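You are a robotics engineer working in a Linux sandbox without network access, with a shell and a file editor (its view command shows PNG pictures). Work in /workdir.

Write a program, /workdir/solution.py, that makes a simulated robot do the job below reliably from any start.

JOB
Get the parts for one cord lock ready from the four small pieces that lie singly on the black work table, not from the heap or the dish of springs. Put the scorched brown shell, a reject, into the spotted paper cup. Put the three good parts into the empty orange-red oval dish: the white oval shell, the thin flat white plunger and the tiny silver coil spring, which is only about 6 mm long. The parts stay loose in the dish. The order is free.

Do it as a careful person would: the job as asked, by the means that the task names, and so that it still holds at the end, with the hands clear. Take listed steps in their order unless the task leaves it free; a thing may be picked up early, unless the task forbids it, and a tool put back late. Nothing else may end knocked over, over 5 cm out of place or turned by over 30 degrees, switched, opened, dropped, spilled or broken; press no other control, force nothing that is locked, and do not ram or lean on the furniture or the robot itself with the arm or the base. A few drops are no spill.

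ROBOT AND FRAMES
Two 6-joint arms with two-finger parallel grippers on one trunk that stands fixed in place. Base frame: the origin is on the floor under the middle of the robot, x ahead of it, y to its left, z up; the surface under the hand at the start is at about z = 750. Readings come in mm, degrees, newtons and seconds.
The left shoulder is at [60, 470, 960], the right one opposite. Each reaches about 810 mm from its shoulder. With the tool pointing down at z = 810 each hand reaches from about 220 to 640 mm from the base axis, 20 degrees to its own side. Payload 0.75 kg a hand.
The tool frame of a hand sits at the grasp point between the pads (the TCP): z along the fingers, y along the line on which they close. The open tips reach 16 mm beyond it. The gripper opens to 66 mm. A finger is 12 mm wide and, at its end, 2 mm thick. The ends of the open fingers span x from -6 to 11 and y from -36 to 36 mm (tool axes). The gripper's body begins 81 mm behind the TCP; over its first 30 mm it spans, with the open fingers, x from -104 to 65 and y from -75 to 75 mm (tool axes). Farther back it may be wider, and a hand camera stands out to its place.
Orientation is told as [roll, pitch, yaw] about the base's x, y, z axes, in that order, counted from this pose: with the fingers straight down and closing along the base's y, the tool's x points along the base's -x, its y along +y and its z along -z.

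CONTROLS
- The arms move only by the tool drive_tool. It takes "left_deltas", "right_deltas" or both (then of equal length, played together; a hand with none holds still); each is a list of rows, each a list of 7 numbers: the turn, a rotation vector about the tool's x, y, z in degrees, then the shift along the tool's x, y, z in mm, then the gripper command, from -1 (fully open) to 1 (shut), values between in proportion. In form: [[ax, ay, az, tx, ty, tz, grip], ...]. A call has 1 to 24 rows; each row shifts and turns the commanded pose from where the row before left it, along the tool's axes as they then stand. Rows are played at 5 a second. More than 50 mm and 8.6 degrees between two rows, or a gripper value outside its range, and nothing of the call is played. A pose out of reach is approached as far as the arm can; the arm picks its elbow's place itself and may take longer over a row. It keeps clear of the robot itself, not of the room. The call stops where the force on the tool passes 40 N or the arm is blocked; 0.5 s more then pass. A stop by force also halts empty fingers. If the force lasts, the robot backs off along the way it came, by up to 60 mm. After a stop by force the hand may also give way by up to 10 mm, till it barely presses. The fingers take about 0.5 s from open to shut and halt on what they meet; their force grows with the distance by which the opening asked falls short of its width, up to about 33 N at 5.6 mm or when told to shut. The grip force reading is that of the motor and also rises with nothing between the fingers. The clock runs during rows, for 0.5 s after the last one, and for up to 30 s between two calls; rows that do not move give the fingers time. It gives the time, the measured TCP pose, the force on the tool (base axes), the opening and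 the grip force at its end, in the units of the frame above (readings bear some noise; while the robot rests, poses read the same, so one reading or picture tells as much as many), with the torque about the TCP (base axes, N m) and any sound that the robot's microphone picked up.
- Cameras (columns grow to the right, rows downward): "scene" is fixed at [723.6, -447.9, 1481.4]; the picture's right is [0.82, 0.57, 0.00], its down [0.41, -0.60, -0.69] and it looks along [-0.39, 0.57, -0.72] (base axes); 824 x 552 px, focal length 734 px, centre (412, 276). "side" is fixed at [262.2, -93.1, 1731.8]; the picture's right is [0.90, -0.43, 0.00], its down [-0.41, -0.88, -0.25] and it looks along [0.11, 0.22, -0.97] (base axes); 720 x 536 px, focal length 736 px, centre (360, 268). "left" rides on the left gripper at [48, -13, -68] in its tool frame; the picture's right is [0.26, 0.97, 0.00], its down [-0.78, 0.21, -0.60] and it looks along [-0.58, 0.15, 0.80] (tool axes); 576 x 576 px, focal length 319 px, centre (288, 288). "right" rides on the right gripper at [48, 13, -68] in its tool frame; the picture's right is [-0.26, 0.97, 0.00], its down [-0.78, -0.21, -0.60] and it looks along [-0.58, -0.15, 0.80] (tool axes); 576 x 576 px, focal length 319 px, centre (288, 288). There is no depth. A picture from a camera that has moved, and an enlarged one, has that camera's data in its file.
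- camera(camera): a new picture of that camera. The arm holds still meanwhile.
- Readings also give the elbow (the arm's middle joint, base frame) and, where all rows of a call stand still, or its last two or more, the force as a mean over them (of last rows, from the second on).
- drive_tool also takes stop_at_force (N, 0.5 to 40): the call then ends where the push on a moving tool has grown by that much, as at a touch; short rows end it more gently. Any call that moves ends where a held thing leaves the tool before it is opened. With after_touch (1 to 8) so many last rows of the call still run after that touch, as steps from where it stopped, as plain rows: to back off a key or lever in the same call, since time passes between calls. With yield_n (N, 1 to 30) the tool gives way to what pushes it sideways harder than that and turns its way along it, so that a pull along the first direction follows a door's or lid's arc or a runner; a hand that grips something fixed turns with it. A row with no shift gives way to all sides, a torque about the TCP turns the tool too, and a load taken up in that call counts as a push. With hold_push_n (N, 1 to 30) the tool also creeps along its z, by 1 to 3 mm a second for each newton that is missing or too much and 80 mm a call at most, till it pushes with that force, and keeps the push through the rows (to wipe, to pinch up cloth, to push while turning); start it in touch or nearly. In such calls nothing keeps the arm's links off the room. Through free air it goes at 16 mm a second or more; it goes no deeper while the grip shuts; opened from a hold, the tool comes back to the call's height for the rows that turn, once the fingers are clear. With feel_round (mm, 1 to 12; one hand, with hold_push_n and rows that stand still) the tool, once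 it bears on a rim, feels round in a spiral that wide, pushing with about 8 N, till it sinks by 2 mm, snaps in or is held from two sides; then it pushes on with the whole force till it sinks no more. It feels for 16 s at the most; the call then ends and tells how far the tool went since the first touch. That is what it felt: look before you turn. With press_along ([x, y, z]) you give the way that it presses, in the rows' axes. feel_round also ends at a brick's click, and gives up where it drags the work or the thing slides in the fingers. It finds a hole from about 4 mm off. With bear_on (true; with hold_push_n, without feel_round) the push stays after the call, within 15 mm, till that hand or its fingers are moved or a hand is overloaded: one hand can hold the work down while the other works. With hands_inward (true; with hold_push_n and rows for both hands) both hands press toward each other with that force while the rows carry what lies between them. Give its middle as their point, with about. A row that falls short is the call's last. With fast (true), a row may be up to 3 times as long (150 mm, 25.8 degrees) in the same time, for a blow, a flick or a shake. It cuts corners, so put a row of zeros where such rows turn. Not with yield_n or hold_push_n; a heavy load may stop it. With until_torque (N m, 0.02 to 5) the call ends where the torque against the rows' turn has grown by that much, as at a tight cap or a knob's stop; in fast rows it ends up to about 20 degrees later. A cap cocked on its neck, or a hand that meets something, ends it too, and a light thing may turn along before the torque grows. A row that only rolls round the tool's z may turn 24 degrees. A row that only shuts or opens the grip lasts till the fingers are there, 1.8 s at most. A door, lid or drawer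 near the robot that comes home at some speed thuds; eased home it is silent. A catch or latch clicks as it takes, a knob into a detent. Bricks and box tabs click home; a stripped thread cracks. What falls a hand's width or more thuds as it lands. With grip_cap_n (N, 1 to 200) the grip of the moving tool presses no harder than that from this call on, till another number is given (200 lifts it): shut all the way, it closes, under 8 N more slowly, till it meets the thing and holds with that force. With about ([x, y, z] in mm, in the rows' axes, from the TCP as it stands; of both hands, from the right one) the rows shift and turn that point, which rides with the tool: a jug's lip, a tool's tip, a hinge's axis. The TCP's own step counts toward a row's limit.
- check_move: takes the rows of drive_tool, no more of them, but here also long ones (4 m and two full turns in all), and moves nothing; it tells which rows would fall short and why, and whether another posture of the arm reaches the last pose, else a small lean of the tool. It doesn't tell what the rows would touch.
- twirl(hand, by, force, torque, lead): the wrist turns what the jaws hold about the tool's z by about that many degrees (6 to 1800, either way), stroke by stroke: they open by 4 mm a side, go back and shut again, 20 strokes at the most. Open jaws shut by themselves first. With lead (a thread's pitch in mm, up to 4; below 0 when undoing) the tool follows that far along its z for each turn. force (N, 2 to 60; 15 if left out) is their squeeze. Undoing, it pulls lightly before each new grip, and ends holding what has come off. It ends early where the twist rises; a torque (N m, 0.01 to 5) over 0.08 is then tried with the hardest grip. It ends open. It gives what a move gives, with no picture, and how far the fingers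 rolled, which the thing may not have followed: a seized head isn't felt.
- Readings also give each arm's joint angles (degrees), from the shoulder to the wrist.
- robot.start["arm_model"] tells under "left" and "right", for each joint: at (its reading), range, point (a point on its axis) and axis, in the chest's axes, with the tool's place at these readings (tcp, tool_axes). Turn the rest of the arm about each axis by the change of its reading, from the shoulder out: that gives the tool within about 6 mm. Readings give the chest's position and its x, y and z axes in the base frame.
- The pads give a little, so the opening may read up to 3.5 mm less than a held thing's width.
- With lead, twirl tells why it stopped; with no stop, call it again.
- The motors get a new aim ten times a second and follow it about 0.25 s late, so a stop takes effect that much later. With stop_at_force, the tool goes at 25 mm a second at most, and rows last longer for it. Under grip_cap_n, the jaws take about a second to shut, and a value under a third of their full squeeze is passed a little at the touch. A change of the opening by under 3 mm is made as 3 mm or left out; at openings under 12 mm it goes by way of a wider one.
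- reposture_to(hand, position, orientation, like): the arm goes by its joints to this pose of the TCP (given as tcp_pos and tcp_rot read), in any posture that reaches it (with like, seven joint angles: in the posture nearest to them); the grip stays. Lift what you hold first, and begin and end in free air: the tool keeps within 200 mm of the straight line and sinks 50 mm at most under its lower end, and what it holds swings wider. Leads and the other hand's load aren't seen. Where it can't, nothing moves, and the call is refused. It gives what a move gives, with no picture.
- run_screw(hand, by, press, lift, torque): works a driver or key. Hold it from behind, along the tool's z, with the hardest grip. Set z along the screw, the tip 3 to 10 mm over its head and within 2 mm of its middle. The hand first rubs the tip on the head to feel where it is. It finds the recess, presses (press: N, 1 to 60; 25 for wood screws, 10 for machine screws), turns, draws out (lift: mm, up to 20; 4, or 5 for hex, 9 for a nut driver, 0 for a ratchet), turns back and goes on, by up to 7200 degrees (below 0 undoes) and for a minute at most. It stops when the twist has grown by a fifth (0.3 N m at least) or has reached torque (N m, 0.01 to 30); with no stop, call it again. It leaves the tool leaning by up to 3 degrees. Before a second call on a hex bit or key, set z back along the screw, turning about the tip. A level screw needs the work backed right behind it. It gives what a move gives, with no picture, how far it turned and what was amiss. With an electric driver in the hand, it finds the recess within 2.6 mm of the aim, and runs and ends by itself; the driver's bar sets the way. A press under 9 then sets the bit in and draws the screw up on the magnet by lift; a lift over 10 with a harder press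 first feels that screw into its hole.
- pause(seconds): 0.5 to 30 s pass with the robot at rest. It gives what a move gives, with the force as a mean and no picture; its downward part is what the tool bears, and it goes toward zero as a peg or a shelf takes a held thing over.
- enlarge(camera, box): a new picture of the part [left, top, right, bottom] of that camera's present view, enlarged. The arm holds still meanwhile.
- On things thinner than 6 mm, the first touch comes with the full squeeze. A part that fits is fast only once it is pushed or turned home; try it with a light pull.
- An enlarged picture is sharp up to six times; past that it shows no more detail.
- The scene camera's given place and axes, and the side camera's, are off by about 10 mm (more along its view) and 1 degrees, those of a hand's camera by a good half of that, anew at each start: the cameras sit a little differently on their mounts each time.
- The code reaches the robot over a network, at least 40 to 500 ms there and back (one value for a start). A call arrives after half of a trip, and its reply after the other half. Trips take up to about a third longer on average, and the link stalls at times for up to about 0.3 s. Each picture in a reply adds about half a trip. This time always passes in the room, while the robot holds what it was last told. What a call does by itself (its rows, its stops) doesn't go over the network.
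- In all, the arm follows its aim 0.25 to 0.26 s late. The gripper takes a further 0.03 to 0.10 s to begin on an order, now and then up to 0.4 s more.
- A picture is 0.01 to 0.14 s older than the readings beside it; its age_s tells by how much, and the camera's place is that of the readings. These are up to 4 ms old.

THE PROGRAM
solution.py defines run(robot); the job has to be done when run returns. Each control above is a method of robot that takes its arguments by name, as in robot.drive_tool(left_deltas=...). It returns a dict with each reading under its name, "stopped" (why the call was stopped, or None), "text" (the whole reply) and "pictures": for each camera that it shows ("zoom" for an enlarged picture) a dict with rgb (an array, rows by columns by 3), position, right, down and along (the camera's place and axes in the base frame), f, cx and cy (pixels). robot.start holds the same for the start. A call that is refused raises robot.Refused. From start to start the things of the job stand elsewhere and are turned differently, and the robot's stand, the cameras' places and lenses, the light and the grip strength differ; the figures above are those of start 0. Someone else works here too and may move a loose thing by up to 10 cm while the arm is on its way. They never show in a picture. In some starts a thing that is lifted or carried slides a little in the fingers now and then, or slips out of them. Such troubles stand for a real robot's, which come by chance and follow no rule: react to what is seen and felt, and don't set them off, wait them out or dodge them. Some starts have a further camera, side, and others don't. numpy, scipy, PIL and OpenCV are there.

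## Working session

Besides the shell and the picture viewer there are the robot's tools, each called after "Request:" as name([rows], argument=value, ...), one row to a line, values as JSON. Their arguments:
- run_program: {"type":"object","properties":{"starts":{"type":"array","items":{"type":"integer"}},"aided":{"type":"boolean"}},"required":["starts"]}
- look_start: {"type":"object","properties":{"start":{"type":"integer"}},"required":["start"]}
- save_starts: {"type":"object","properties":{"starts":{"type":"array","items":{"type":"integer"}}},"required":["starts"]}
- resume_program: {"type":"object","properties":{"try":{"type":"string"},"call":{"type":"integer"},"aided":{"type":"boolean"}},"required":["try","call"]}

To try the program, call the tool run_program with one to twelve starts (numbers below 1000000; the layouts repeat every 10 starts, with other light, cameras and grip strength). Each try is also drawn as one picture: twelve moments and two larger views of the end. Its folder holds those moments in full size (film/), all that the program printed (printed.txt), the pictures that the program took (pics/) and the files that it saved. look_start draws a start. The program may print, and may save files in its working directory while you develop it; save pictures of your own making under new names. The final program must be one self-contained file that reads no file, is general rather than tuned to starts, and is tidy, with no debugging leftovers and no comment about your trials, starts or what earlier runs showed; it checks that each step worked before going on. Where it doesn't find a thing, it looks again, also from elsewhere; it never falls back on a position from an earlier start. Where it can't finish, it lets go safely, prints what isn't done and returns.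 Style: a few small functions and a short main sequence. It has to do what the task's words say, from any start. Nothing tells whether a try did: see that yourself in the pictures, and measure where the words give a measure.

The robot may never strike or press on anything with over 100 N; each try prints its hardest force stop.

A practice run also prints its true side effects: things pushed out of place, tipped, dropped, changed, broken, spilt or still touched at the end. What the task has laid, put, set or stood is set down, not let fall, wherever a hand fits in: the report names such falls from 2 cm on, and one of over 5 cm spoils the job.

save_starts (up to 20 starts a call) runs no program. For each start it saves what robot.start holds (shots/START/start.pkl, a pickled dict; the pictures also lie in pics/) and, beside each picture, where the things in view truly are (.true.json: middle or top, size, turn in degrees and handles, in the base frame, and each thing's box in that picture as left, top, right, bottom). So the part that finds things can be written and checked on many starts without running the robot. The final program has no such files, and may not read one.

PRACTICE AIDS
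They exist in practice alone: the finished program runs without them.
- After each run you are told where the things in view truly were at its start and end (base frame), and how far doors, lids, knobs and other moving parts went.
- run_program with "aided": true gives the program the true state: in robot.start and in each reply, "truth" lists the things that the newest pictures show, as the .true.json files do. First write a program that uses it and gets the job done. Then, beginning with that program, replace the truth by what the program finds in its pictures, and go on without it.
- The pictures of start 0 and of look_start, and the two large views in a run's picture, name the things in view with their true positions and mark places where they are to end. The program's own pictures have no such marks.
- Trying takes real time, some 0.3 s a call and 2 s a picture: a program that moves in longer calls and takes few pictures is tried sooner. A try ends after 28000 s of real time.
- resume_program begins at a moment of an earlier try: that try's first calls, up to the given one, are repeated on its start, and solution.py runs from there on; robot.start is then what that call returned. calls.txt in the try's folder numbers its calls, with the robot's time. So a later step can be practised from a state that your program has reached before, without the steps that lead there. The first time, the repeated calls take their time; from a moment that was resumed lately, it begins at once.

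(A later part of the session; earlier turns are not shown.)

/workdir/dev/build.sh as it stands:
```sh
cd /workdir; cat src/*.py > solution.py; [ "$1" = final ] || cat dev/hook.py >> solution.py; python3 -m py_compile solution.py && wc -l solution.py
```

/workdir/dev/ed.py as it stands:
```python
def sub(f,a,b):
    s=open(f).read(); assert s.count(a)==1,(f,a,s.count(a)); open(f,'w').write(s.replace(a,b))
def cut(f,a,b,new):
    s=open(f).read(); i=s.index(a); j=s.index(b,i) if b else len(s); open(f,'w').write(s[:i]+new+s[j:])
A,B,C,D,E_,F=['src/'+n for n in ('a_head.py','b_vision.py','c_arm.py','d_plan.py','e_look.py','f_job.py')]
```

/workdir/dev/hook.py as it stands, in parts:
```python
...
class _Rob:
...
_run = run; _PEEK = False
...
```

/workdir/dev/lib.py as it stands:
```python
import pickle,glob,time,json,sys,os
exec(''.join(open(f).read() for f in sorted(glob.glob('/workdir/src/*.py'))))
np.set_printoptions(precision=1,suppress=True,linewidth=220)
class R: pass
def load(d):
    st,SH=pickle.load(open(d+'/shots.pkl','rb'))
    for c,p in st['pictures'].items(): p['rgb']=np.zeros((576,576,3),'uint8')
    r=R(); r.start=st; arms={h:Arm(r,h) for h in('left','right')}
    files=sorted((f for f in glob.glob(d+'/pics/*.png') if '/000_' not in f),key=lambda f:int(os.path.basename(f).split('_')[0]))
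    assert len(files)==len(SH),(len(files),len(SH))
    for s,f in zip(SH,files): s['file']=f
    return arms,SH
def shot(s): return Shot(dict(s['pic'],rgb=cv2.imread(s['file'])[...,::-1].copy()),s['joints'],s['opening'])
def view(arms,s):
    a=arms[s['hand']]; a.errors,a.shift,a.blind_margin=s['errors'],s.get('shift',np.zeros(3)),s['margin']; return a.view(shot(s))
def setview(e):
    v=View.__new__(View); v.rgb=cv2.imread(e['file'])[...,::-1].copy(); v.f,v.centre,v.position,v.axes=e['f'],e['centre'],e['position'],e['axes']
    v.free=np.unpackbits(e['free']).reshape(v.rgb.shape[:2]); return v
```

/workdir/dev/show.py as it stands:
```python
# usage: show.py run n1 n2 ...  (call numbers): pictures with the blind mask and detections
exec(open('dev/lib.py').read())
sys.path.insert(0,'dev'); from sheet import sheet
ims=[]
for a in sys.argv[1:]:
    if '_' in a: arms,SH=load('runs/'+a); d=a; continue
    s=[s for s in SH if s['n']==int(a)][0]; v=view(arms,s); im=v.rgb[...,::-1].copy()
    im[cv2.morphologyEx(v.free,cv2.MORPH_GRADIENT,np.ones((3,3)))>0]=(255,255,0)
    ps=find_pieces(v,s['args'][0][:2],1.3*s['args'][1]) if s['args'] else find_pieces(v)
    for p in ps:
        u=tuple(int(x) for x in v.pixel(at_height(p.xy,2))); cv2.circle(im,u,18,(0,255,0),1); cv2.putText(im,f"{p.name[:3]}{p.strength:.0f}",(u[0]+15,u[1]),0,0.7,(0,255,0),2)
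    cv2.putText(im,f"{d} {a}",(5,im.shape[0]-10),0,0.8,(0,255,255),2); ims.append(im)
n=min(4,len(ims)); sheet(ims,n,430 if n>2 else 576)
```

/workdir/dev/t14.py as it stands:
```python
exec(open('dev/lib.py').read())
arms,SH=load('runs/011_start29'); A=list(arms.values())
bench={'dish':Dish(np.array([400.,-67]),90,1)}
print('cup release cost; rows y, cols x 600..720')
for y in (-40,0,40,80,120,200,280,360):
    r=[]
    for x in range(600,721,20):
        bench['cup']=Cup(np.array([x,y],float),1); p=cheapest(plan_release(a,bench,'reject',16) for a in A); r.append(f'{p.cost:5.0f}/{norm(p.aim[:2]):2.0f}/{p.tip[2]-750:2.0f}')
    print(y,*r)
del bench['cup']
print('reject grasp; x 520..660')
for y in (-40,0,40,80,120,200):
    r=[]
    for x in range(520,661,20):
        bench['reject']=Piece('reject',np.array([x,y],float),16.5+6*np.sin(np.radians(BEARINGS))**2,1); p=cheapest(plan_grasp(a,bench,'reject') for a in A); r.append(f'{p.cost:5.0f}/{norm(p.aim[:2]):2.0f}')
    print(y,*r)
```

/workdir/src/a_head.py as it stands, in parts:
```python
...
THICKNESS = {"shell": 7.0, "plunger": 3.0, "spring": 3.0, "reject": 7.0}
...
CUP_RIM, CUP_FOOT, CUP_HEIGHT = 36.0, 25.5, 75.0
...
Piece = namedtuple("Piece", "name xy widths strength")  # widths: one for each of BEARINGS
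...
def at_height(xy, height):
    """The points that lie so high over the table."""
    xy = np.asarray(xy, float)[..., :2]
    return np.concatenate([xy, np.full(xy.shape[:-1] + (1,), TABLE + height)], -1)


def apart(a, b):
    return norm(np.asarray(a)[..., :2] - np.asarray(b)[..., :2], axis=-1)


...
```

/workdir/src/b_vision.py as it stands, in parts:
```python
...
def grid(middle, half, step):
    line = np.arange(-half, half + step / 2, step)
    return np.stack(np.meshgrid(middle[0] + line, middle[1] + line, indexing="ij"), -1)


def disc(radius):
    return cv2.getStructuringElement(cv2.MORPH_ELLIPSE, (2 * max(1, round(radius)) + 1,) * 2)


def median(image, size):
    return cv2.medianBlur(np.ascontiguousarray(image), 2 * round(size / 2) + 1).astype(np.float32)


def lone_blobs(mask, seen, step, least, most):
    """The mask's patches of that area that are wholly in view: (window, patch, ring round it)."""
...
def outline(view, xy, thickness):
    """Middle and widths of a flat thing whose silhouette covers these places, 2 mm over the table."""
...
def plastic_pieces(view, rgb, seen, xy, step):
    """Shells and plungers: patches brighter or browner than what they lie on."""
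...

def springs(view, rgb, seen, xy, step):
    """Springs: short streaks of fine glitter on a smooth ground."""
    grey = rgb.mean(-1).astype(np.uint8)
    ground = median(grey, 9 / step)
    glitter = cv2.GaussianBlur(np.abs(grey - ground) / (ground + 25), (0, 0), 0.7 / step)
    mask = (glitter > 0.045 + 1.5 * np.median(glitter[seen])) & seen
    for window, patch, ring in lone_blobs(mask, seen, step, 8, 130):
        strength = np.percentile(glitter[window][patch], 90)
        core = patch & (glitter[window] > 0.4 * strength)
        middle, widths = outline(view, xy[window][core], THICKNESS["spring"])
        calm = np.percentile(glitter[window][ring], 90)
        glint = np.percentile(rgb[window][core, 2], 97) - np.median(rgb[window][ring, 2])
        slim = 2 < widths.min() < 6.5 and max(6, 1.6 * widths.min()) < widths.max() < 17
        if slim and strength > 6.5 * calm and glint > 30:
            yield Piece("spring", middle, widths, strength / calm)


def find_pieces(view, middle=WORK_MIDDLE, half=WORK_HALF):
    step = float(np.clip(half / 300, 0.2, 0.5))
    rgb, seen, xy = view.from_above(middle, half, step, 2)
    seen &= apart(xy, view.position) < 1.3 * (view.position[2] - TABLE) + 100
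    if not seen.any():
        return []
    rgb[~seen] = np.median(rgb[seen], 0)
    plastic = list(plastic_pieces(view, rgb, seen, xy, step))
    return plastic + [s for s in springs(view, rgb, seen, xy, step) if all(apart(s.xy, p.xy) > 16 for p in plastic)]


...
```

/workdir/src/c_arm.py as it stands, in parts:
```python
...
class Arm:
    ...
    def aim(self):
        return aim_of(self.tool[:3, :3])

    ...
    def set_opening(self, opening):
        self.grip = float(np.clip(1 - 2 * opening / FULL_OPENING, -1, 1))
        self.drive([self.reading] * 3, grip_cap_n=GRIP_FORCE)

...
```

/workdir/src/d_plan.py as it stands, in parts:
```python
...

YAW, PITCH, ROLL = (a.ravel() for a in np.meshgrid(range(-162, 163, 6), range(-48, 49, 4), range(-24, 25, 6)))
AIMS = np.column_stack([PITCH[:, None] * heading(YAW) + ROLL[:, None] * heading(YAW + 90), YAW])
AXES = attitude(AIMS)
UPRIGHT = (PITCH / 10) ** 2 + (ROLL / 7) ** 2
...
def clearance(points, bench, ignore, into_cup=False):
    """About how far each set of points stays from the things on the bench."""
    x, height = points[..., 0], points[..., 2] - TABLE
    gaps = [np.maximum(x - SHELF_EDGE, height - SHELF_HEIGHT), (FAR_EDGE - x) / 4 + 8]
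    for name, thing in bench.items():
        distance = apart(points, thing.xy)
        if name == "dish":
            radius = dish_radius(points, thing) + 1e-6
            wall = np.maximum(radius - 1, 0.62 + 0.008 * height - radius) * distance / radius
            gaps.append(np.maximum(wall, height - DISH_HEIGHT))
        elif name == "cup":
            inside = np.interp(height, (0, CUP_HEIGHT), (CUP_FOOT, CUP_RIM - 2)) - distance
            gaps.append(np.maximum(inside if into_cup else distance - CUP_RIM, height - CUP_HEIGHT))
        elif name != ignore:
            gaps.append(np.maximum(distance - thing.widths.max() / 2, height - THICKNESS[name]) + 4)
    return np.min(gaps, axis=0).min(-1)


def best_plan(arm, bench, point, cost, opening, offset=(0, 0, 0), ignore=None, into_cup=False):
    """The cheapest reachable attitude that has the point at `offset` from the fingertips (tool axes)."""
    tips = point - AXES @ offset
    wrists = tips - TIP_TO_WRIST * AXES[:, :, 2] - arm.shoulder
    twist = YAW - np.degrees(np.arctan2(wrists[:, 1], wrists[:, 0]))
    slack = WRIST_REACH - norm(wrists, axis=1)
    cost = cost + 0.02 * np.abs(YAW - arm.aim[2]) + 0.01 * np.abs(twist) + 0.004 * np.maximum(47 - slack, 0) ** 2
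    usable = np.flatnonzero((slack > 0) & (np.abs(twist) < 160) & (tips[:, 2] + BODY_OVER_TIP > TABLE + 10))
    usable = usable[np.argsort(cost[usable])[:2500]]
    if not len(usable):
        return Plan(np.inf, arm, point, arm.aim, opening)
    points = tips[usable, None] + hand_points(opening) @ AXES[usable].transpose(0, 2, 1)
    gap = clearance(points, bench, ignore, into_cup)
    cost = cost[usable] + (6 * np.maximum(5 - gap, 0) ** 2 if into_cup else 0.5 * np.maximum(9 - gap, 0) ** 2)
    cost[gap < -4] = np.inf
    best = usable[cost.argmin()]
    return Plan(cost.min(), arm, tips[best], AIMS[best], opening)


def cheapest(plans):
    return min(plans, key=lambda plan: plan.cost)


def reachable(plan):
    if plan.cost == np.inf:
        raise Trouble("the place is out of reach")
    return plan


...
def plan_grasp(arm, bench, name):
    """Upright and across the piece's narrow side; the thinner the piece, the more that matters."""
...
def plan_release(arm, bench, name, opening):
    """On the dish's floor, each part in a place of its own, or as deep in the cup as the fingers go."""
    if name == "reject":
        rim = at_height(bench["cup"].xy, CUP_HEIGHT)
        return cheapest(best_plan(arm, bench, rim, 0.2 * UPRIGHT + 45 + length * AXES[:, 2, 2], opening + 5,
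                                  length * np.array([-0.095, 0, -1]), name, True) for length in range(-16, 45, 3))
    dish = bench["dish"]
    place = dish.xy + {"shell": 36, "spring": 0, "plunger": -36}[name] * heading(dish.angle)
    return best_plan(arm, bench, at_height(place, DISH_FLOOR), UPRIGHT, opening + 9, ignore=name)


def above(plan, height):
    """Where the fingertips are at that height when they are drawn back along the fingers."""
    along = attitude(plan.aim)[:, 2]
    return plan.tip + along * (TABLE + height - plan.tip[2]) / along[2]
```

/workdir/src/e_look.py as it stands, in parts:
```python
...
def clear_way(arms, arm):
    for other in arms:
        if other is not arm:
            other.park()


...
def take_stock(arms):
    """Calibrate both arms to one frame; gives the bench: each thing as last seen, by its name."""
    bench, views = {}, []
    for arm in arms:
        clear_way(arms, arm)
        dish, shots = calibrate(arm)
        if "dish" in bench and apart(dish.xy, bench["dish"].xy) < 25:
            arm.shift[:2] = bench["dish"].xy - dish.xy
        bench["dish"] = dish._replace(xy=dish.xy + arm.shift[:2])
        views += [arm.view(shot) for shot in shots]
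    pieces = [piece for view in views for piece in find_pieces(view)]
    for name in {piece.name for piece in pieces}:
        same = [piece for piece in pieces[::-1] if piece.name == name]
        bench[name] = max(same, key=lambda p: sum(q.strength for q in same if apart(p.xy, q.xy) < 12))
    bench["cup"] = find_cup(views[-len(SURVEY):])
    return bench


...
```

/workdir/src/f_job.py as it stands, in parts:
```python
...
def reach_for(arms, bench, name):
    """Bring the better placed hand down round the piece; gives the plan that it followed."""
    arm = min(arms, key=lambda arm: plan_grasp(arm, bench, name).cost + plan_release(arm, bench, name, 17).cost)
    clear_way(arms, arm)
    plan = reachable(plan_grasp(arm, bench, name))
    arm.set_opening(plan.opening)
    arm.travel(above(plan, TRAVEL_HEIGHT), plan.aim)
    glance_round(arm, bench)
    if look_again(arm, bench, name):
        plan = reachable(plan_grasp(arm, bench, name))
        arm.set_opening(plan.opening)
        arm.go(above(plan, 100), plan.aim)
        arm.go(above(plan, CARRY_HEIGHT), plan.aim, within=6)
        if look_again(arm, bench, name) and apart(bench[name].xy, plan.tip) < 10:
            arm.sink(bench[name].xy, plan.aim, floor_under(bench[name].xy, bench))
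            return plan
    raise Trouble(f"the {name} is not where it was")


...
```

View /workdir/runs/014_start59/film.png

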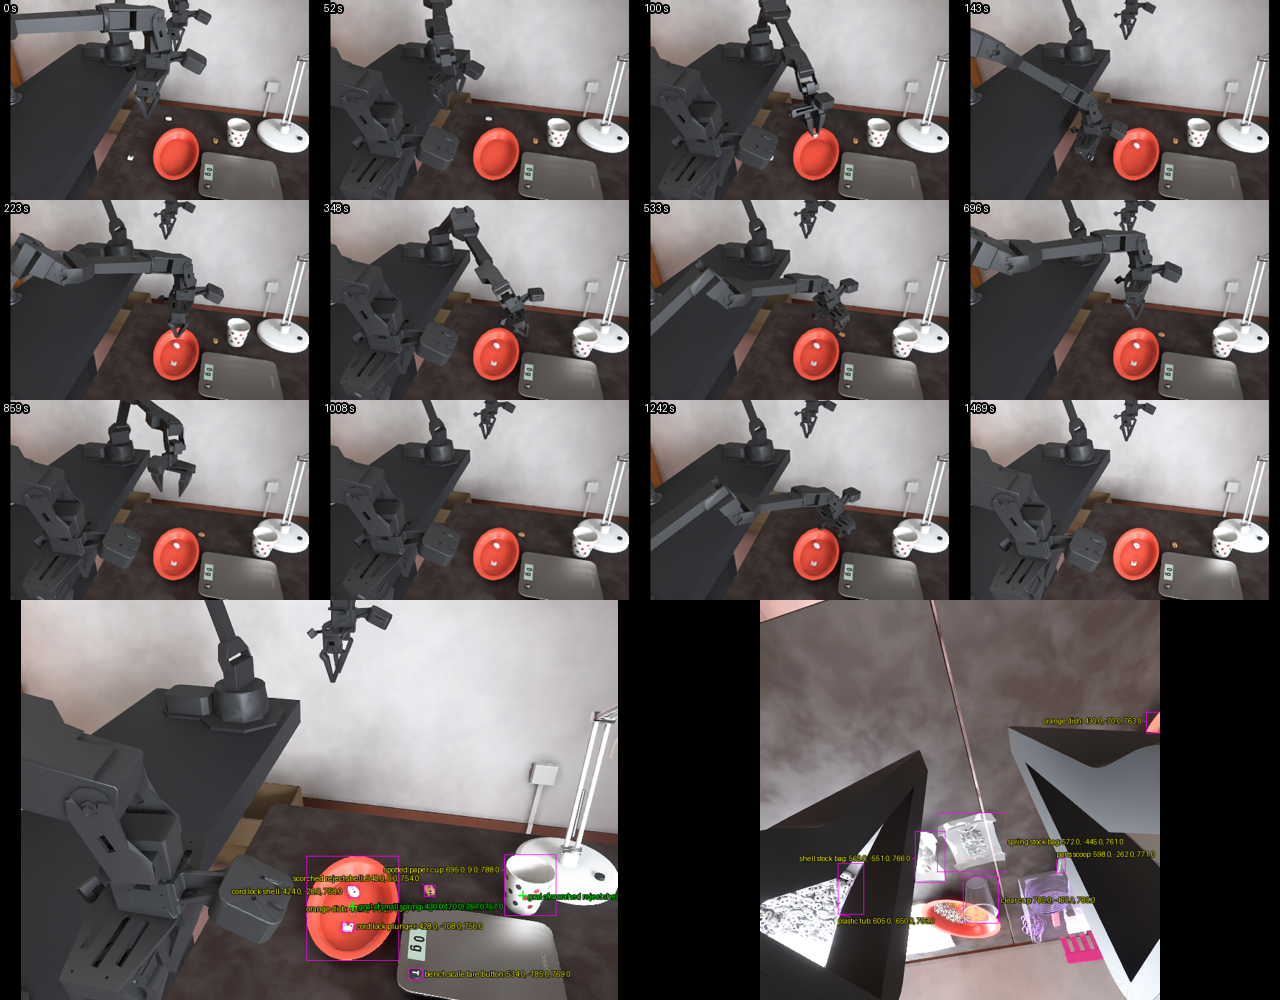

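```bash
cd /workdir && for r in 014_start44 014_start77; do echo == $r; awk '/reach_for.*reject/{f=1} f{print; n++} n>19{exit}' runs/$r/log.txt | cut -c1-170; done; echo; awk '$1>=276 && $1<=284' runs/014_start59/log.txt | cut -c1-170; for r in 60 70 79 67 69; do echo == $r; awk '/plan_turn/{f=1} f{print; n++} n>5{exit}' runs/014_start$r/log.txt | cut -c1-200; done
```

```text
== 014_start44
222 249s reach_for reject -> plan left c7.8 tip[546. 122. 750.] aim[ 6. -8. 90.] o32.6 cpu3.8
223 251s     open l 0.0 -> 16.1 9.3 h4.0
228 255s     lift [ 1.1 -1.2  4.7] 5 push-7.8
229 256s     step l to [551.1 118.7 794. ] [ 7.  -8.8 90.1] err [-1.7  0.6 -3. ] [-0.3  0.  -0.3] h39.0 f [-1.5  0.7 -8.7] w16.0
229 256s take left reject -> None cpu0.0
229 256s plan_release left reject 16.0 -> plan left c21.9 tip[609.  260.9 795.9] aim[4. 0. 0.] o21.0 cpu2.3
230 260s TRUTH reject [552. 129. 789.] -> [514. 197. 754.]
230 260s STOPPED stopped in row 3 (left hand): the held thing left the tool; the commanded pose is now the measured one
230 260s put_in_cup left reject TROUBLE the left arm was stopped: stopped in row 3 (left hand): the held thing left the tool; the commanded pose is now the measured one
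231 261s     open l 66.0 -> 65.5 0.0 h111.7
232 263s     step l to [594.  287.8 897.5] [  6. -16.  90.] err [  1.5  -2.1 -12. ] [-0.8 -0.4  0. ] h130.8 f [ 7.7 -2.2 -6.6] w65.5
233 263s     shot l 41
233 263s find_cup -> cup[609.7 260.8]  s1.00 err[ -2.3 -11.2] cpu0.5
233 263s spot left cup -> cup[609.7 260.8]  s1.00 err[ -2.3 -11.2] cpu0.5
233 263s look_into cup ->  cpu0.6
233 263s brown_in_cup cup[609.7 260.8]  s1.00 err[ -2.3 -11.2] -> False cpu0.0
233 263s in_place reject -> False cpu0.6
234 265s     open l 66.0 -> 65.5 0.0 h131.9
235 270s     step l to [513.7 140.4 945.6] [ 10.4  -6.  -30. ] err [-4.6  2.   1.5] [0.2 0.8 0.6] h195.6 f [-9.3  7.1 -7.1] w65.5
236 270s     shot l 42
== 014_start77
223 307s reach_for reject -> plan left c88.7 tip[554.2  27.9 750. ] aim[36.5  1.6 12. ] o36.4 cpu3.1
224 309s     open l 0.0 -> 22.8 9.6 h3.4
231 316s     lift [ 1.8 -0.9  6.1] 7 push-7.6
232 317s     step l to [562.2  29.5 794. ] [36.8  1.  12.8] err [ 1.7 -0.7 -1.5] [ 0.1 -0.4 -0. ] h37.6 f [ 11.  -14.   -8.8] w22.8
232 317s take left reject -> None cpu0.0
232 317s plan_turn reject plan left c88.7 tip[554.2  27.9 750. ] aim[36.5  1.6 12. ] o36.4 -> plan left c78.0 tip[554.2 -17.1 750. ] aim[ 27.6 -14.6 -78. ] o36.4 cpu0.8
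232 317s plan_release left reject 22.8 -> plan left c26.2 tip[497.2 100.6 802. ] aim[ 0.  0. 12.] o27.8 cpu2.1
233 321s     step l to [563.9  28.9 865. ] [36.9  0.6 12.8] err [-2.   1.6  0.5] [-0.2 -0.1 -0.5] h110.7 f [-1.   0.8 -8.1] w22.8
234 324s TRUTH reject [553.  31. 862.] -> [487.  96. 913.]
234 324s     step l to [497.2 100.6 910. ] [ 0.  0. 12.] err [-1.2 -5.1  6.2] [ 1.1 -1.1 -0.5] h165.8 f [-1.6  1.1 -7.6] w22.8
235 324s     shot l 41
235 324s find_cup 12 -> cup[499.3 112.3]  s0.82 err[ 3.3 -2.7] cpu0.0
235 324s plan_release left reject 22.8 -> plan left c24.7 tip[497.2 111.8 802. ] aim[ 0.  0. 12.] o27.8 cpu2.1
236 329s TRUTH reject [487.  96. 914.] -> [484. 113. 758.]
236 329s STOPPED stopped in row 3 (left hand): the held thing left the tool; the commanded pose is now the measured one
236 329s put_in_cup left reject TROUBLE the left arm was stopped: stopped in row 3 (left hand): the held thing left the tool; the commanded pose is now the measured one
237 330s     step l to [498.8 111.  865. ] [ 0.2 -0.8 12.8] err [-1.6  0.4 -4.9] [-0.5  0.2  0.1] h110.1 f [-12.7   9.9  -4.9] w0.0
238 331s     open l 66.0 -> 66.0 0.1 h110.4
239 334s     step l to [496.3 134.8 899. ] [ -2.2 -13.2  54. ] err [ 1.3 -2.6 -5. ] [-0.3  0.2 -0. ] h139.5 f [ 20.5 -14.3  -0.6] w66.0
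240 334s     shot l 42

276 323s     lift [ 1.3 -0.7  6.2] 7 push-9.3
277 324s     step l to [551.2  17.4 794. ] [ 23.2 -16.9 -35.8] err [0.2 0.3 1.3] [0.1 0.  0.2] h42.7 f [ 8.2 -8.5 -7.5] w19.9
277 324s take left reject -> None cpu0.0
277 324s plan_turn reject plan left c18.8 tip[546.2  21.1 750. ] aim[ 22.7 -16.5 -36. ] o36.9 -> plan left c13.0 tip[514.4  52.9 750. ] aim[26.6  8.7 18. ] o36.9 cpu0.9
278 326s     step l to [551.4  17.7 852. ] [ 23.3 -16.8 -35.7] err [-0.7  1.4 -2.8] [-0.2  0.4  0.2] h96.6 f [-0.5  0.7 -7.9] w19.9
279 329s TRUTH reject [551.  30. 848.] -> [465.  39. 860.]
279 329s     step l to [462.8  36.1 852. ] [26.6  8.7 18. ] err [ 4.  -4.  11.4] [ 2.4 -1.   0.4] h110.2 f [ 13.6 -20.   -4.6] w19.9
280 330s TRUTH reject [465.  39. 860.] -> [512.  58. 873.]
280 330s     step l to [514.4  52.9 854.4] [26.6  8.7 18. ] err [-1.9 -1.7 21.1] [ 0.8 -0.8  0.4] h122.6 f [-17.   20.1  -2.1] w19.9
281 330s     step l to [514.4  52.9 866.5] [26.6  8.7 18. ] err [-0.3  0.1 -0.9] [ 0.  -0.3  0.2] h112.9 f [-18.8  22.2  -1.6] w19.9
282 331s     step l to [514.4  52.9 856.6] [26.6  8.7 18. ] err [-0.2 -0.2  1.9] [-0.2 -0.1  0. ] h105.9 f [-6.6  7.6  3.3] w19.9
283 332s     step l to [514.4  52.9 849.5] [26.6  8.7 18. ] err [ 1.5 -0.4  1.6] [ 0.2 -0.1  0.1] h98.4 f [ 2.8 -4.4  5. ] w19.9
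284 333s     step l to [514.4  52.9 842. ] [26.6  8.7 18. ] err [ 0.2  1.3 -0.9] [ 0.2 -0.  -0. ] h88.5 f [ 2.4 -5.2  5.2] w19.9
== 60
232 261s plan_turn reject plan left c19.8 tip[547.   24.1 750. ] aim[ 20.8 -18.7 -42. ] o36.3 -> plan left c9.6 tip[515.1  55.9 750. ] aim[27.8  2.9  6. ] o36.3 cpu0.9
233 264s TRUTH reject [550.  29. 791.] -> [490.  56. 799.]
233 264s     step l to [491.9  53.5 794. ] [27.8  2.9  6. ] err [ 3.2 -0.6  5.6] [-0.6 -0.4 -0. ] h47.0 f [ 16.8 -19.6  -7.3] w20.0
234 265s TRUTH reject [490.  56. 799.] -> [509.  57. 812.]
234 265s     step l to [515.1  55.9 790.6] [27.8  2.9  6. ] err [-1.3 -2.3 22.6] [ 1.  -1.3  0.4] h60.2 f [-17.4  19.2   1.2] w20.0
235 266s     step l to [515.1  55.9 804.2] [27.8  2.9  6. ] err [ 1.  -0.4  0.7] [ 0.3  0.1 -0.2] h52.2 f [-18.6  20.8   1.9] w20.0
== 70
232 326s plan_turn reject plan left c19.6 tip[545.8  23.5 750. ] aim[ 20.8 -18.7 -42. ] o36.2 -> plan left c7.4 tip[514.   55.3 750. ] aim[27.4  5.8 12. ] o36.2 cpu0.9
233 328s     step l to [552.1  19.2 794. ] [ 21.1 -19.6 -42.4] err [-0.  -0.4  0.2] [-0.1  0.1  0. ] h41.6 f [-2.9  1.9 -9.1] w19.7
234 331s TRUTH reject [551.  29. 791.] -> [494.  52. 799.]
234 331s     step l to [491.1  50.4 794. ] [27.4  5.8 12. ] err [ 7.2 -1.   9.7] [ 0.2 -0.4  0.5] h51.0 f [ 18.2 -20.5  -7.8] w19.7
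235 332s TRUTH reject [494.  52. 799.] -> [508.  55. 810.]
235 332s     step l to [514.   55.3 794.7] [27.4  5.8 12. ] err [-1.4 -3.  20.1] [ 1.2 -0.9  0.1] h61.9 f [-16.7  19.9   0.3] w19.7
== 79
243 342s plan_turn reject plan left c20.7 tip[546.5  21.4 750. ] aim[ 22.7 -16.5 -36. ] o36.0 -> plan left c12.6 tip[514.6  53.3 750. ] aim[25.6 11.4 24. ] o36.0 cpu0.9
244 347s TRUTH reject [549.  31. 794.] -> [499.  49. 819.]
244 347s     step l to [493.3  43.7 794. ] [25.6 11.4 24. ] err [ 5.  -1.8 25.8] [ 2.2 -1.4  0.9] h66.6 f [-15.4  22.3   1.3] w19.8
245 348s     step l to [493.3  43.7 794. ] [25.6 11.4 24. ] err [0.5 1.2 1.3] [0.2 0.2 0.2] h42.7 f [-16.1  21.8   1.9] w19.8
246 349s TRUTH reject [494.  52. 794.] -> [512.  60. 784.]
246 349s     step l to [514.6  53.3 786.3] [25.6 11.4 24. ] err [-3.8 -0.2 -1. ] [-0.3  0.5  0.1] h32.6 f [-16.7  19.5   4.4] w19.8
== 67
243 301s plan_turn reject plan left c20.5 tip[554.5  28.2 750. ] aim[ 25.6 -11.4 -24. ] o36.8 -> plan left c23.5 tip[522.7  60.  750. ] aim[28.8  9.8 42. ] o36.8 cpu0.9
243 301s plan_release left reject 20.0 -> plan left c39.0 tip[620.   69.6 812.4] aim[ 25.9 -18.8 -36. ] o25.0 cpu1.0
244 304s     step l to [555.1  27.8 865. ] [ 25.2 -12.  -22.4] err [-2.6  1.1 -4.4] [-0.6  0.2 -0.6] h107.9 f [ 1.9 -1.4 -7.2] w20.0
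245 305s TRUTH reject [547.  32. 861.] -> [566. 108. 920.]
245 305s     step l to [570.7 105.4 910. ] [ 25.9 -18.8 -36. ] err [ 2.9 -2.5  9. ] [ 0.8 -0.3  0.6] h166.0 f [ 18.7 -15.4  -0.6] w19.7
246 305s     shot l 41
== 69
234 259s plan_turn reject plan left c43.3 tip[546.1  23.4 750. ] aim[ 28.6   0.  -12. ] o36.4 -> plan left c39.7 tip[514.3  55.2 750. ] aim[23.   7.3 66. ] o36.4 cpu0.9
234 259s plan_release left reject 19.2 -> plan left c28.1 tip[543.9 100.9 805. ] aim[  9.7  -7.1 -36. ] o24.2 cpu2.2
235 263s     step l to [552.9  20.7 865. ] [ 29.4  -0.6 -11.7] err [-1.7  2.4 -1.8] [-0.2  0.3  0.2] h109.5 f [ 0.2  0.9 -7.9] w19.2
236 265s TRUTH reject [546.  31. 865.] -> [527. 122. 918.]
236 265s     step l to [525.9 114.  910. ] [  9.7  -7.1 -36. ] err [ 1.5 -3.7  4.8] [-0.1 -0.5  0.1] h163.6 f [ 22.8 -17.8   0.4] w19.2
237 265s     shot l 41
```

```bash
cd /workdir && python3 - <<'E'
exec(open('dev/ed.py').read())
cut(B,'def springs(','def find_pieces','''def glitter(rgb, step):
    """From afar: how much each place stands out of its ground."""
    grey = rgb.mean(-1).astype(np.uint8)
    ground = median(grey, 9 / step)
    return cv2.GaussianBlur(np.abs(grey - ground) / (ground + 25), (0, 0), 0.7 / step)


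def coils(rgb, step):
    """From near by: how strongly thin bright wires and thin dark gaps lie side by side."""
    blue = cv2.GaussianBlur(rgb[..., 2] / 133, (0, 0), 0.7)
    wires, gaps = (cv2.GaussianBlur(cv2.morphologyEx(blue, kind, disc(0.8 / step)), (0, 0), 0.7 / step)
                   for kind in (cv2.MORPH_TOPHAT, cv2.MORPH_BLACKHAT))
    return np.minimum(wires, 2.5 * gaps)


def springs(view, rgb, seen, xy, step):
    """Springs: short streaks on a smooth ground."""
    sign, widest, shortest, longest = (glitter(rgb, step), 6.5, 7, 16) if step > 0.3 else (coils(rgb, step), 3.8, 8.6, 13)
    for window, patch, ring in lone_blobs((sign > 0.045 + 1.5 * np.median(sign[seen])) & seen, seen, step, 8, 130):
        strength, calm = np.percentile(sign[window][patch], 90), np.percentile(sign[window][ring], 90) + 0.001
        core = patch & (sign[window] > 0.4 * strength)
        middle, widths = outline(view, xy[window][core], THICKNESS["spring"])
        glint = np.percentile(rgb[window][core, 2], 97) - np.median(rgb[window][ring, 2])
        slim = 1.8 < widths.min() < widest and max(shortest, 1.6 * widths.min()) < widths.max() < longest
        if slim and strength > max(5 * calm, 0.1) and glint > 30:
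            yield Piece("spring", middle, widths, strength / calm)


''')
sub(B,"if all(apart(s.xy, p.xy) > 16 for p in plastic)]","if all(apart(s.xy, p.xy) > 10 for p in plastic)]")
sub(E_,'''apart(dish.xy, bench["dish"].xy) < 25:''','''apart(dish.xy, bench["dish"].xy) < 45:''')
sub(D,"range(-48, 49, 4)","range(-48, 73, 4)")
sub(D,'''            gaps.append(np.maximum(inside if into_cup else distance - CUP_RIM, height - CUP_HEIGHT))
''','''            wall = np.maximum(inside, distance - CUP_RIM - 12) if into_cup else distance - CUP_RIM
            gaps.append(np.maximum(wall, height - CUP_HEIGHT))
''')
sub(D,'''    cost = cost + 0.02 * np.abs(YAW - arm.aim[2]) + 0.01 * np.abs(twist) + 0.004 * np.maximum(47 - slack, 0) ** 2
''','''    strain = 0.004 * np.maximum(47 - slack, 0) ** 2 + 0.06 * np.maximum(20 - slack, 0) ** 2
    cost = cost + strain + 0.02 * np.abs(YAW - arm.aim[2]) + 0.01 * np.abs(twist)
''')
cut(D,'''        rim = at_height(bench["cup"].xy''','''    dish = bench["dish"]''','''        return cheapest(best_plan(arm, bench, at_height(bench["cup"].xy, CUP_HEIGHT + max(-0.6 * length, 0)),
                                  0.2 * UPRIGHT + 45 + length * AXES[:, 2, 2], opening + 5,
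                                  length * np.array([-0.095, 0, -1]), name, True) for length in range(-16, 45, 3))
''')
sub(D,'''def above(plan''','''def plan_move(arm, bench, name):
    """The grasp, with the cost of the release added to its own."""
    grasp = plan_grasp(arm, bench, name)
    return grasp._replace(cost=grasp.cost + plan_release(arm, bench, name, bench[name].widths.min()).cost)


def above(plan''')
cut(F,"    arm = min(arms, key=lambda arm: plan_grasp","    arm.set_opening(plan.opening)",'''    plan = reachable(cheapest(plan_move(arm, bench, name) for arm in arms))
    arm = plan.arm
    clear_way(arms, arm)
''')
E
sh dev/build.sh; python3 dev/t23.py | grep -v '^     '; python3 dev/t14.py
cat > dev/t28.py <<'E'
exec(open('dev/lib.py').read())
R=pickle.load(open('dev/zoom.pkl','rb')); T=[];F=[];M=[]
for r in R:
    v=type('V',(),dict(position=r['pos']))
    seen=np.unpackbits(r['seen'])[:r['rgb'].shape[0]**2].reshape(r['rgb'].shape[:2])>0; xy=grid(r['mid'],41.6,0.2)
    pl=list(plastic_pieces(v,r['rgb'],seen,xy,0.2))
    t=r['truth'].get('spring'); hit=False
    for p in springs(v,r['rgb'],seen,xy,0.2):
        if not all(apart(p.xy,q.xy)>10 for q in pl): continue
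        near=t is not None and apart(p.xy,t)<22
        (T if near else F).append((r['run'],r['n'],p.xy,np.array([p.widths.min(),p.widths.max(),p.strength]))); hit|=near
    if t is not None and not hit and apart(t,r['mid'])<22 and t[2]<765: M.append((r['run'],r['n']))
print(len(T),*np.percentile([r[3] for r in T],[0,2,10,50,90,98,100],axis=0).T,sep='\n  '); print('miss',M); print(F)
E
python3 dev/t28.py
```

```text
979 solution.py
0 [545.  24.] [595. 110.] [421. -62.] grasp left 17.9 [ 18.7 -20.8 -48. ] w20.2
    turn 3.6 [530.9  38.1 750. ] [27.8 -2.9 -6. ] 0.7s
    again 6.6 [ 14.9 -13.4 -42. ] w17.0
1 [495.  74.] [431. 226.] [333. -80.] grasp left 4.2 [  2.5 -11.7 -78. ] w17.2
2 [495. 124.] [424. 143.] [322. -48.] grasp left 15.9 [  -7.5   -6.6 -102. ] w17.2
3 [495.  74.] [574. 190.] [375. -26.] grasp left 4.6 [  1.7  -7.8 -78. ] w17.2
4 [545. 124.] [607. 266.] [425.  24.] grasp left 5.4 [  2.5 -11.7 -78. ] w17.2
5 [495. 124.] [539. 244.] [359.  30.] grasp left 2.4 [  0.4  -4.  -84. ] w17.0
6 [495.  74.] [519. 173.] [375. -26.] grasp left 7.7 [  1.2  -3.8 -72. ] w17.6
7 [545.  24.] [586. 118.] [425. -76.] grasp left 19.1 [ 20.8 -18.7 -42. ] w20.9
    turn 5.4 [513.2  55.8 750. ] [27.8  2.9  6. ] 0.7s
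    again 3.8 [ 11.9 -10.7 -42. ] w16.9
8 [495.  74.] [532. 205.] [338. -11.] grasp left 4.2 [  1.3 -11.9 -84. ] w17.0
9 [545.  24.] [612.  36.] [425. -76.] grasp left 18.7 [ 20.8 -18.7 -42. ] w20.9
    turn 5.4 [513.2  55.8 750. ] [27.8  2.9  6. ] 0.7s
    again 3.8 [ 11.9 -10.7 -42. ] w16.9
cup release cost; rows y, cols x 600..720
-40    41/40/66    44/40/66    49/48/71    53/56/76    56/60/80    60/64/83    65/74/90
0    47/44/69    51/48/71    55/56/76    58/60/80    61/68/86    65/74/90    94/76/90
40    41/40/66    44/40/66    49/48/71    53/56/76    56/60/80    60/64/83    65/74/90
80    33/32/57    38/32/57    42/40/66    46/44/69    53/56/76    55/56/76    61/72/91
120    27/24/53    32/32/57    36/32/57    42/40/66    48/48/71    53/56/76    60/68/89
200    22/12/49    25/16/49    28/24/53    32/32/57    41/40/66    47/48/71    59/68/86
280    17/ 4/46    20/12/49    25/20/53    31/32/57    40/40/66    46/44/71    59/68/86
360    16/ 4/46    20/12/49    25/ 7/49    31/32/57    40/40/66    46/44/71    59/68/86
reject grasp; x 520..660
-40     9/20    11/24    13/28    16/32    21/36    26/44    33/44    45/48
0    12/28    15/32    19/36    23/40    29/48    36/48    59/48   inf/ 1
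40     8/20    11/24    13/28    17/32    21/36    26/44    33/44    46/48
80     6/16     7/20    10/20    12/24    16/32    20/36    28/40    34/44
120     4/ 8     5/12     7/16     9/20    12/24    17/28    23/36    30/40
200     2/ 0     2/ 0     3/ 8     5/12     7/16    11/20    19/25    24/32
244
  [2.1 2.2 2.4 2.8 3.1 3.2 3.3]
  [ 9.3  9.4  9.9 10.5 10.9 11.1 12.5]
  [ 9.4 14.6 18.  31.  56.8 75.  81.4]
miss [('012_start31', 377), ('012_start31', 425), ('012_start32', 505), ('014_start43', 207)]
[]
```

```bash
cd /workdir && python3 - <<'E'
exec(open('dev/ed.py').read())
cut(B,'def springs(','def find_pieces','''def springs(view, rgb, seen, xy, step):
    """Springs: short streaks on a smooth ground."""
    far = step > 0.3
    sign = glitter(rgb, step) if far else coils(rgb, step)
    widest, shortest, longest = (6.5, 7, 16) if far else (3.8, 8.6, 13)
    for window, patch, ring in lone_blobs((sign > 0.045 + 1.5 * np.median(sign[seen])) & seen, seen, step, 8, 130):
        strength, calm = np.percentile(sign[window][patch], 90), np.percentile(sign[window][ring], 90) + 0.001
        core = patch & (sign[window] > 0.4 * strength)
        middle, widths = outline(view, xy[window][core], THICKNESS["spring"])
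        glint = np.percentile(rgb[window][core, 2], 97) - np.median(rgb[window][ring, 2])
        slim = 1.8 < widths.min() < widest and max(shortest, 1.6 * widths.min()) < widths.max() < longest
        if slim and (strength > 6 * calm and glint > 30 if far else strength > 0.13):
            yield Piece("spring", middle, widths, strength / calm)


''')
E
python3 dev/t28.py; python3 dev/show.py 012_start31 377 425 014_start43 207
```

```text
244
  [2.1 2.2 2.4 2.8 3.1 3.2 3.3]
  [ 9.3  9.4  9.9 10.5 10.9 11.1 12.5]
  [ 9.4 14.6 18.  31.  56.8 75.  81.4]
miss [('012_start31', 377), ('012_start31', 425), ('012_start32', 505), ('014_start43', 207)]
[('012_start31', 398, array([ 668.7, -116.6]), array([3.7, 9.9, 5.6]))]
```

View /workdir/pics/v.png

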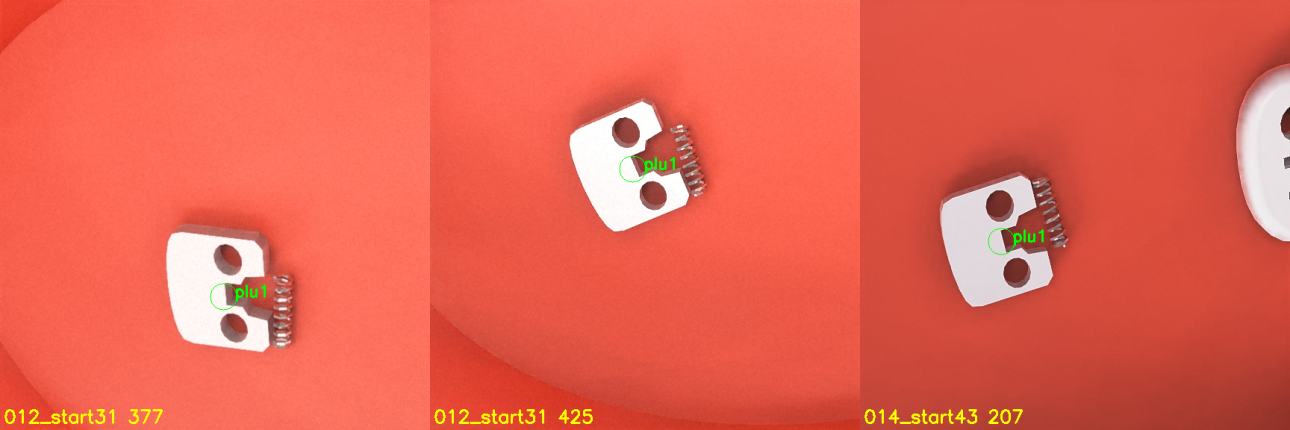

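```bash
cd /workdir && python3 - <<'E'
exec(open('dev/ed.py').read())
cut(B,'def springs(','def find_pieces','''def springs(view, rgb, seen, xy, step):
    """Springs: short, glinting streaks on a smooth ground."""
    sign, widest, shortest, longest = (glitter(rgb, step), 6.5, 7, 16) if step > 0.3 else (coils(rgb, step), 3.6, 8.6, 13)
    for window, patch, ring in lone_blobs((sign > 0.045 + 1.5 * np.median(sign[seen])) & seen, seen, step, 8, 130):
        strength, calm = np.percentile(sign[window][patch], 90), np.percentile(sign[window][ring], 90) + 0.001
        core = patch & (sign[window] > 0.4 * strength)
        middle, widths = outline(view, xy[window][core], THICKNESS["spring"])
        glint = np.percentile(rgb[window][core, 2], 97) - np.median(rgb[window][ring, 2])
        slim = 1.8 < widths.min() < widest and max(shortest, 1.6 * widths.min()) < widths.max() < longest
        if slim and strength > max(6 * calm, 0.1) and glint > 30:
            yield Piece("spring", middle, widths, strength / calm)


''')
sub(B,"if all(apart(s.xy, p.xy) > 10 for p in plastic)]","if all(apart(s.xy, p.xy) > 7 for p in plastic)]")
E
sed -i 's/q.xy)>10/q.xy)>7/' dev/t28.py; python3 dev/t28.py; sh dev/build.sh; grep -n '^30[0-9] ' runs/014_start59/calls.txt
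```

```text
247
  [2.1 2.2 2.4 2.8 3.1 3.2 3.4]
  [ 9.3  9.4  9.9 10.5 10.9 11.1 12.5]
  [ 6.2 13.7 17.5 30.9 56.7 75.  81.4]
miss [('012_start32', 505)]
[('012_start36', 241, array([483.7, 101.6]), array([ 1.9,  9.2, 10.4])), ('012_start36', 249, array([486.7,  99.6]), array([ 3.3,  9.7, 12.9]))]
979 solution.py
300:300 346.4 s drive_tool
301:301 347.2 s drive_tool
302:302 348.0 s drive_tool
303:303 348.9 s drive_tool
304:304 349.7 s drive_tool
305:305 351.1 s drive_tool
306:306 352.3 s drive_tool
307:307 356.5 s drive_tool
308:308 356.6 s camera
309:309 358.2 s drive_tool
```

```bash
cd /workdir && python3 - <<'E'
exec(open('dev/ed.py').read())
sub(B,"""    return plastic + [s for s in springs(view, rgb, seen, xy, step) if all(apart(s.xy, p.xy) > 7 for p in plastic)]
""","""    return plastic + [spring for spring in springs(view, rgb, seen, xy, step)
                      if all(apart(spring.xy, p.xy) > 5 + THICKNESS[p.name] for p in plastic)]
""")
E
sed -i 's/q.xy)>7/q.xy)>5+THICKNESS[q.name]/' dev/t28.py; python3 dev/t28.py; sh dev/build.sh
```

```text
247
  [2.1 2.2 2.4 2.8 3.1 3.2 3.4]
  [ 9.3  9.4  9.9 10.5 10.9 11.1 12.5]
  [ 6.2 13.7 17.5 30.9 56.7 75.  81.4]
miss [('012_start32', 505)]
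[]
980 solution.py
```

Request:
resume_program(try="014_start59", call=306, aided=true)

```text
start 59: the program ran to its end; ended at 352 s after 0 calls; force stops 0; side effects: none; picture: runs/015_start59/film.png
truly, at the start (base frame, mm): scorched reject shell middle [550.0, 30.0, 754.0], turned 90.0 degrees; spotted paper cup middle [617.0, 42.0, 788.0], turned -177.0 degrees; cord lock shell middle [370.0, 120.0, 754.0], turned -180.0 degrees; orange dish middle [430.0, -70.0, 763.0], turned 90.0 degrees; cord lock plunger middle [290.0, -110.0, 752.0], turned 0.0 degrees; bench scale tare button middle [534.0, -185.0, 769.0], slid to -0.0 (shut 0.0, open 2.0); parts scoop middle [598.0, -262.0, 771.0], turned -180.0 degrees; bench scale middle [620.0, -130.0, 759.0], turned -90.0 degrees; spring stock bag middle [572.0, -445.0, 761.0]; work lamp middle [780.0, 11.0, 978.0], turned 0.0 degrees
truly, at the end (base frame, mm): scorched reject shell middle [511.0, 62.0, 754.0], turned 143.0 degrees; spotted paper cup middle [695.0, 9.0, 788.0], turned -176.0 degrees; cord lock shell middle [424.0, -28.0, 758.0], turned 132.0 degrees; orange dish middle [430.0, -70.0, 763.0], turned 90.0 degrees; cord lock plunger middle [428.0, -108.0, 756.0], turned 0.0 degrees; bench scale middle [620.0, -130.0, 759.0], turned -90.0 degrees; bench scale tare button middle [534.0, -185.0, 769.0], slid to -0.0 (shut 0.0, open 2.0); work lamp middle [780.0, 11.0, 978.0], turned 0.0 degrees; work lamp switch middle [827.0, 83.0, 772.0], slid to -0.0 (shut 0.0, open 2.0); spring stock bag middle [572.0, -445.0, 761.0]; parts scoop middle [598.0, -262.0, 771.0], turned -180.0 degrees; shell stock bag middle [569.0, -551.0, 766.0]; plastic tub middle [605.0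, -650.0, 793.0], turned 90.0 degrees
truly, parts that move: bench scale tare button slides from 0 (shut) to 2 (open) mm: -0 at the start, -0 to -0 on the way, -0 at the end; work lamp switch slides from 0 (shut) to 2 (open) mm: -0 at the start, -0 to -0 on the way, -0 at the end
Traceback (most recent call last):
  File "solution.py", line 976, in run
    try: _run(_Rob(robot))
         ~~~~^^^^^^^^^^^^^
  File "solution.py", line 904, in run
    arms, undone = [Arm(robot, "right"), Arm(robot, "left")], list(THICKNESS)
                    ~~~^^^^^^^^^^^^^^^^
  File "solution.py", line 354, in __init__
    self.wide = robot.start["pictures"][hand]
                ~~~~~~~~~~~~~~~~~~~~~~~^^^^^^
KeyError: 'right'
```

```bash
cd /workdir && python3 - <<'E'
exec(open('dev/ed.py').read())
sub('dev/hook.py',"    try: _run(_Rob(robot))\n","""    for h in ('left', 'right'):
        if h not in robot.start['pictures']: robot.start['pictures'][h] = robot.camera(camera=h)['pictures'][h]
    try: _run(_Rob(robot))
""")
sub('dev/lib.py',"    assert len(files)==len(SH)","    files=files[-len(SH):]\n    assert len(files)==len(SH)")
E
sh dev/build.sh
```

```text
982 solution.py
```

Request:
resume_program(try="014_start59", call=306, aided=true)

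```text
start 59: the program ran to its end; ended at 2147 s after 1493 calls; force stops 0; side effects: none; picture: runs/016_start59/film.png
truly, at the start (base frame, mm): scorched reject shell middle [550.0, 30.0, 754.0], turned 90.0 degrees; spotted paper cup middle [617.0, 42.0, 788.0], turned -177.0 degrees; cord lock shell middle [370.0, 120.0, 754.0], turned -180.0 degrees; orange dish middle [430.0, -70.0, 763.0], turned 90.0 degrees; cord lock plunger middle [290.0, -110.0, 752.0], turned 0.0 degrees; bench scale tare button middle [534.0, -185.0, 769.0], slid to -0.0 (shut 0.0, open 2.0); parts scoop middle [598.0, -262.0, 771.0], turned -180.0 degrees; bench scale middle [620.0, -130.0, 759.0], turned -90.0 degrees; spring stock bag middle [572.0, -445.0, 761.0]; work lamp middle [780.0, 11.0, 978.0], turned 0.0 degrees
truly, at the end (base frame, mm): scorched reject shell middle [492.0, 79.0, 754.0], turned 145.0 degrees; spotted paper cup middle [695.0, 9.0, 788.0], turned -176.0 degrees; cord lock shell middle [424.0, -28.0, 758.0], turned 132.0 degrees; orange dish middle [430.0, -70.0, 763.0], turned 90.0 degrees; cord lock plunger middle [428.0, -108.0, 756.0], turned 0.0 degrees; small spring middle [429.0, -77.0, 755.0], turned 96.0 degrees; spring stock bag middle [572.0, -445.0, 761.0]; shell stock bag middle [569.0, -551.0, 766.0]; bench scale tare button middle [534.0, -185.0, 769.0], slid to -0.0 (shut 0.0, open 2.0); parts scoop middle [598.0, -262.0, 771.0], turned -180.0 degrees; plastic tub middle [605.0, -650.0, 793.0], turned 90.0 degrees; clear cup middle [705.0, -465.0, 785.0], turned 90.0 degrees
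truly, parts that move: bench scale tare button slides from 0 (shut) to 2 (open) mm: -0 at the start, -0 to -0 on the way, -0 at the end; work lamp switch slides from 0 (shut) to 2 (open) mm: -0 at the start, -0 to -0 on the way, -0 at the end
With the reject: the cup is nowhere to be seen.
With the reject: the cup does not show from above.
With the reject: the cup does not show from above.
With the reject: the cup does not show from above.
With the reject: the cup does not show from above.
With the reject: the cup does not show from above.
With the reject: the cup does not show from above.
With the reject: the cup does not show from above.
Not in place: reject
```

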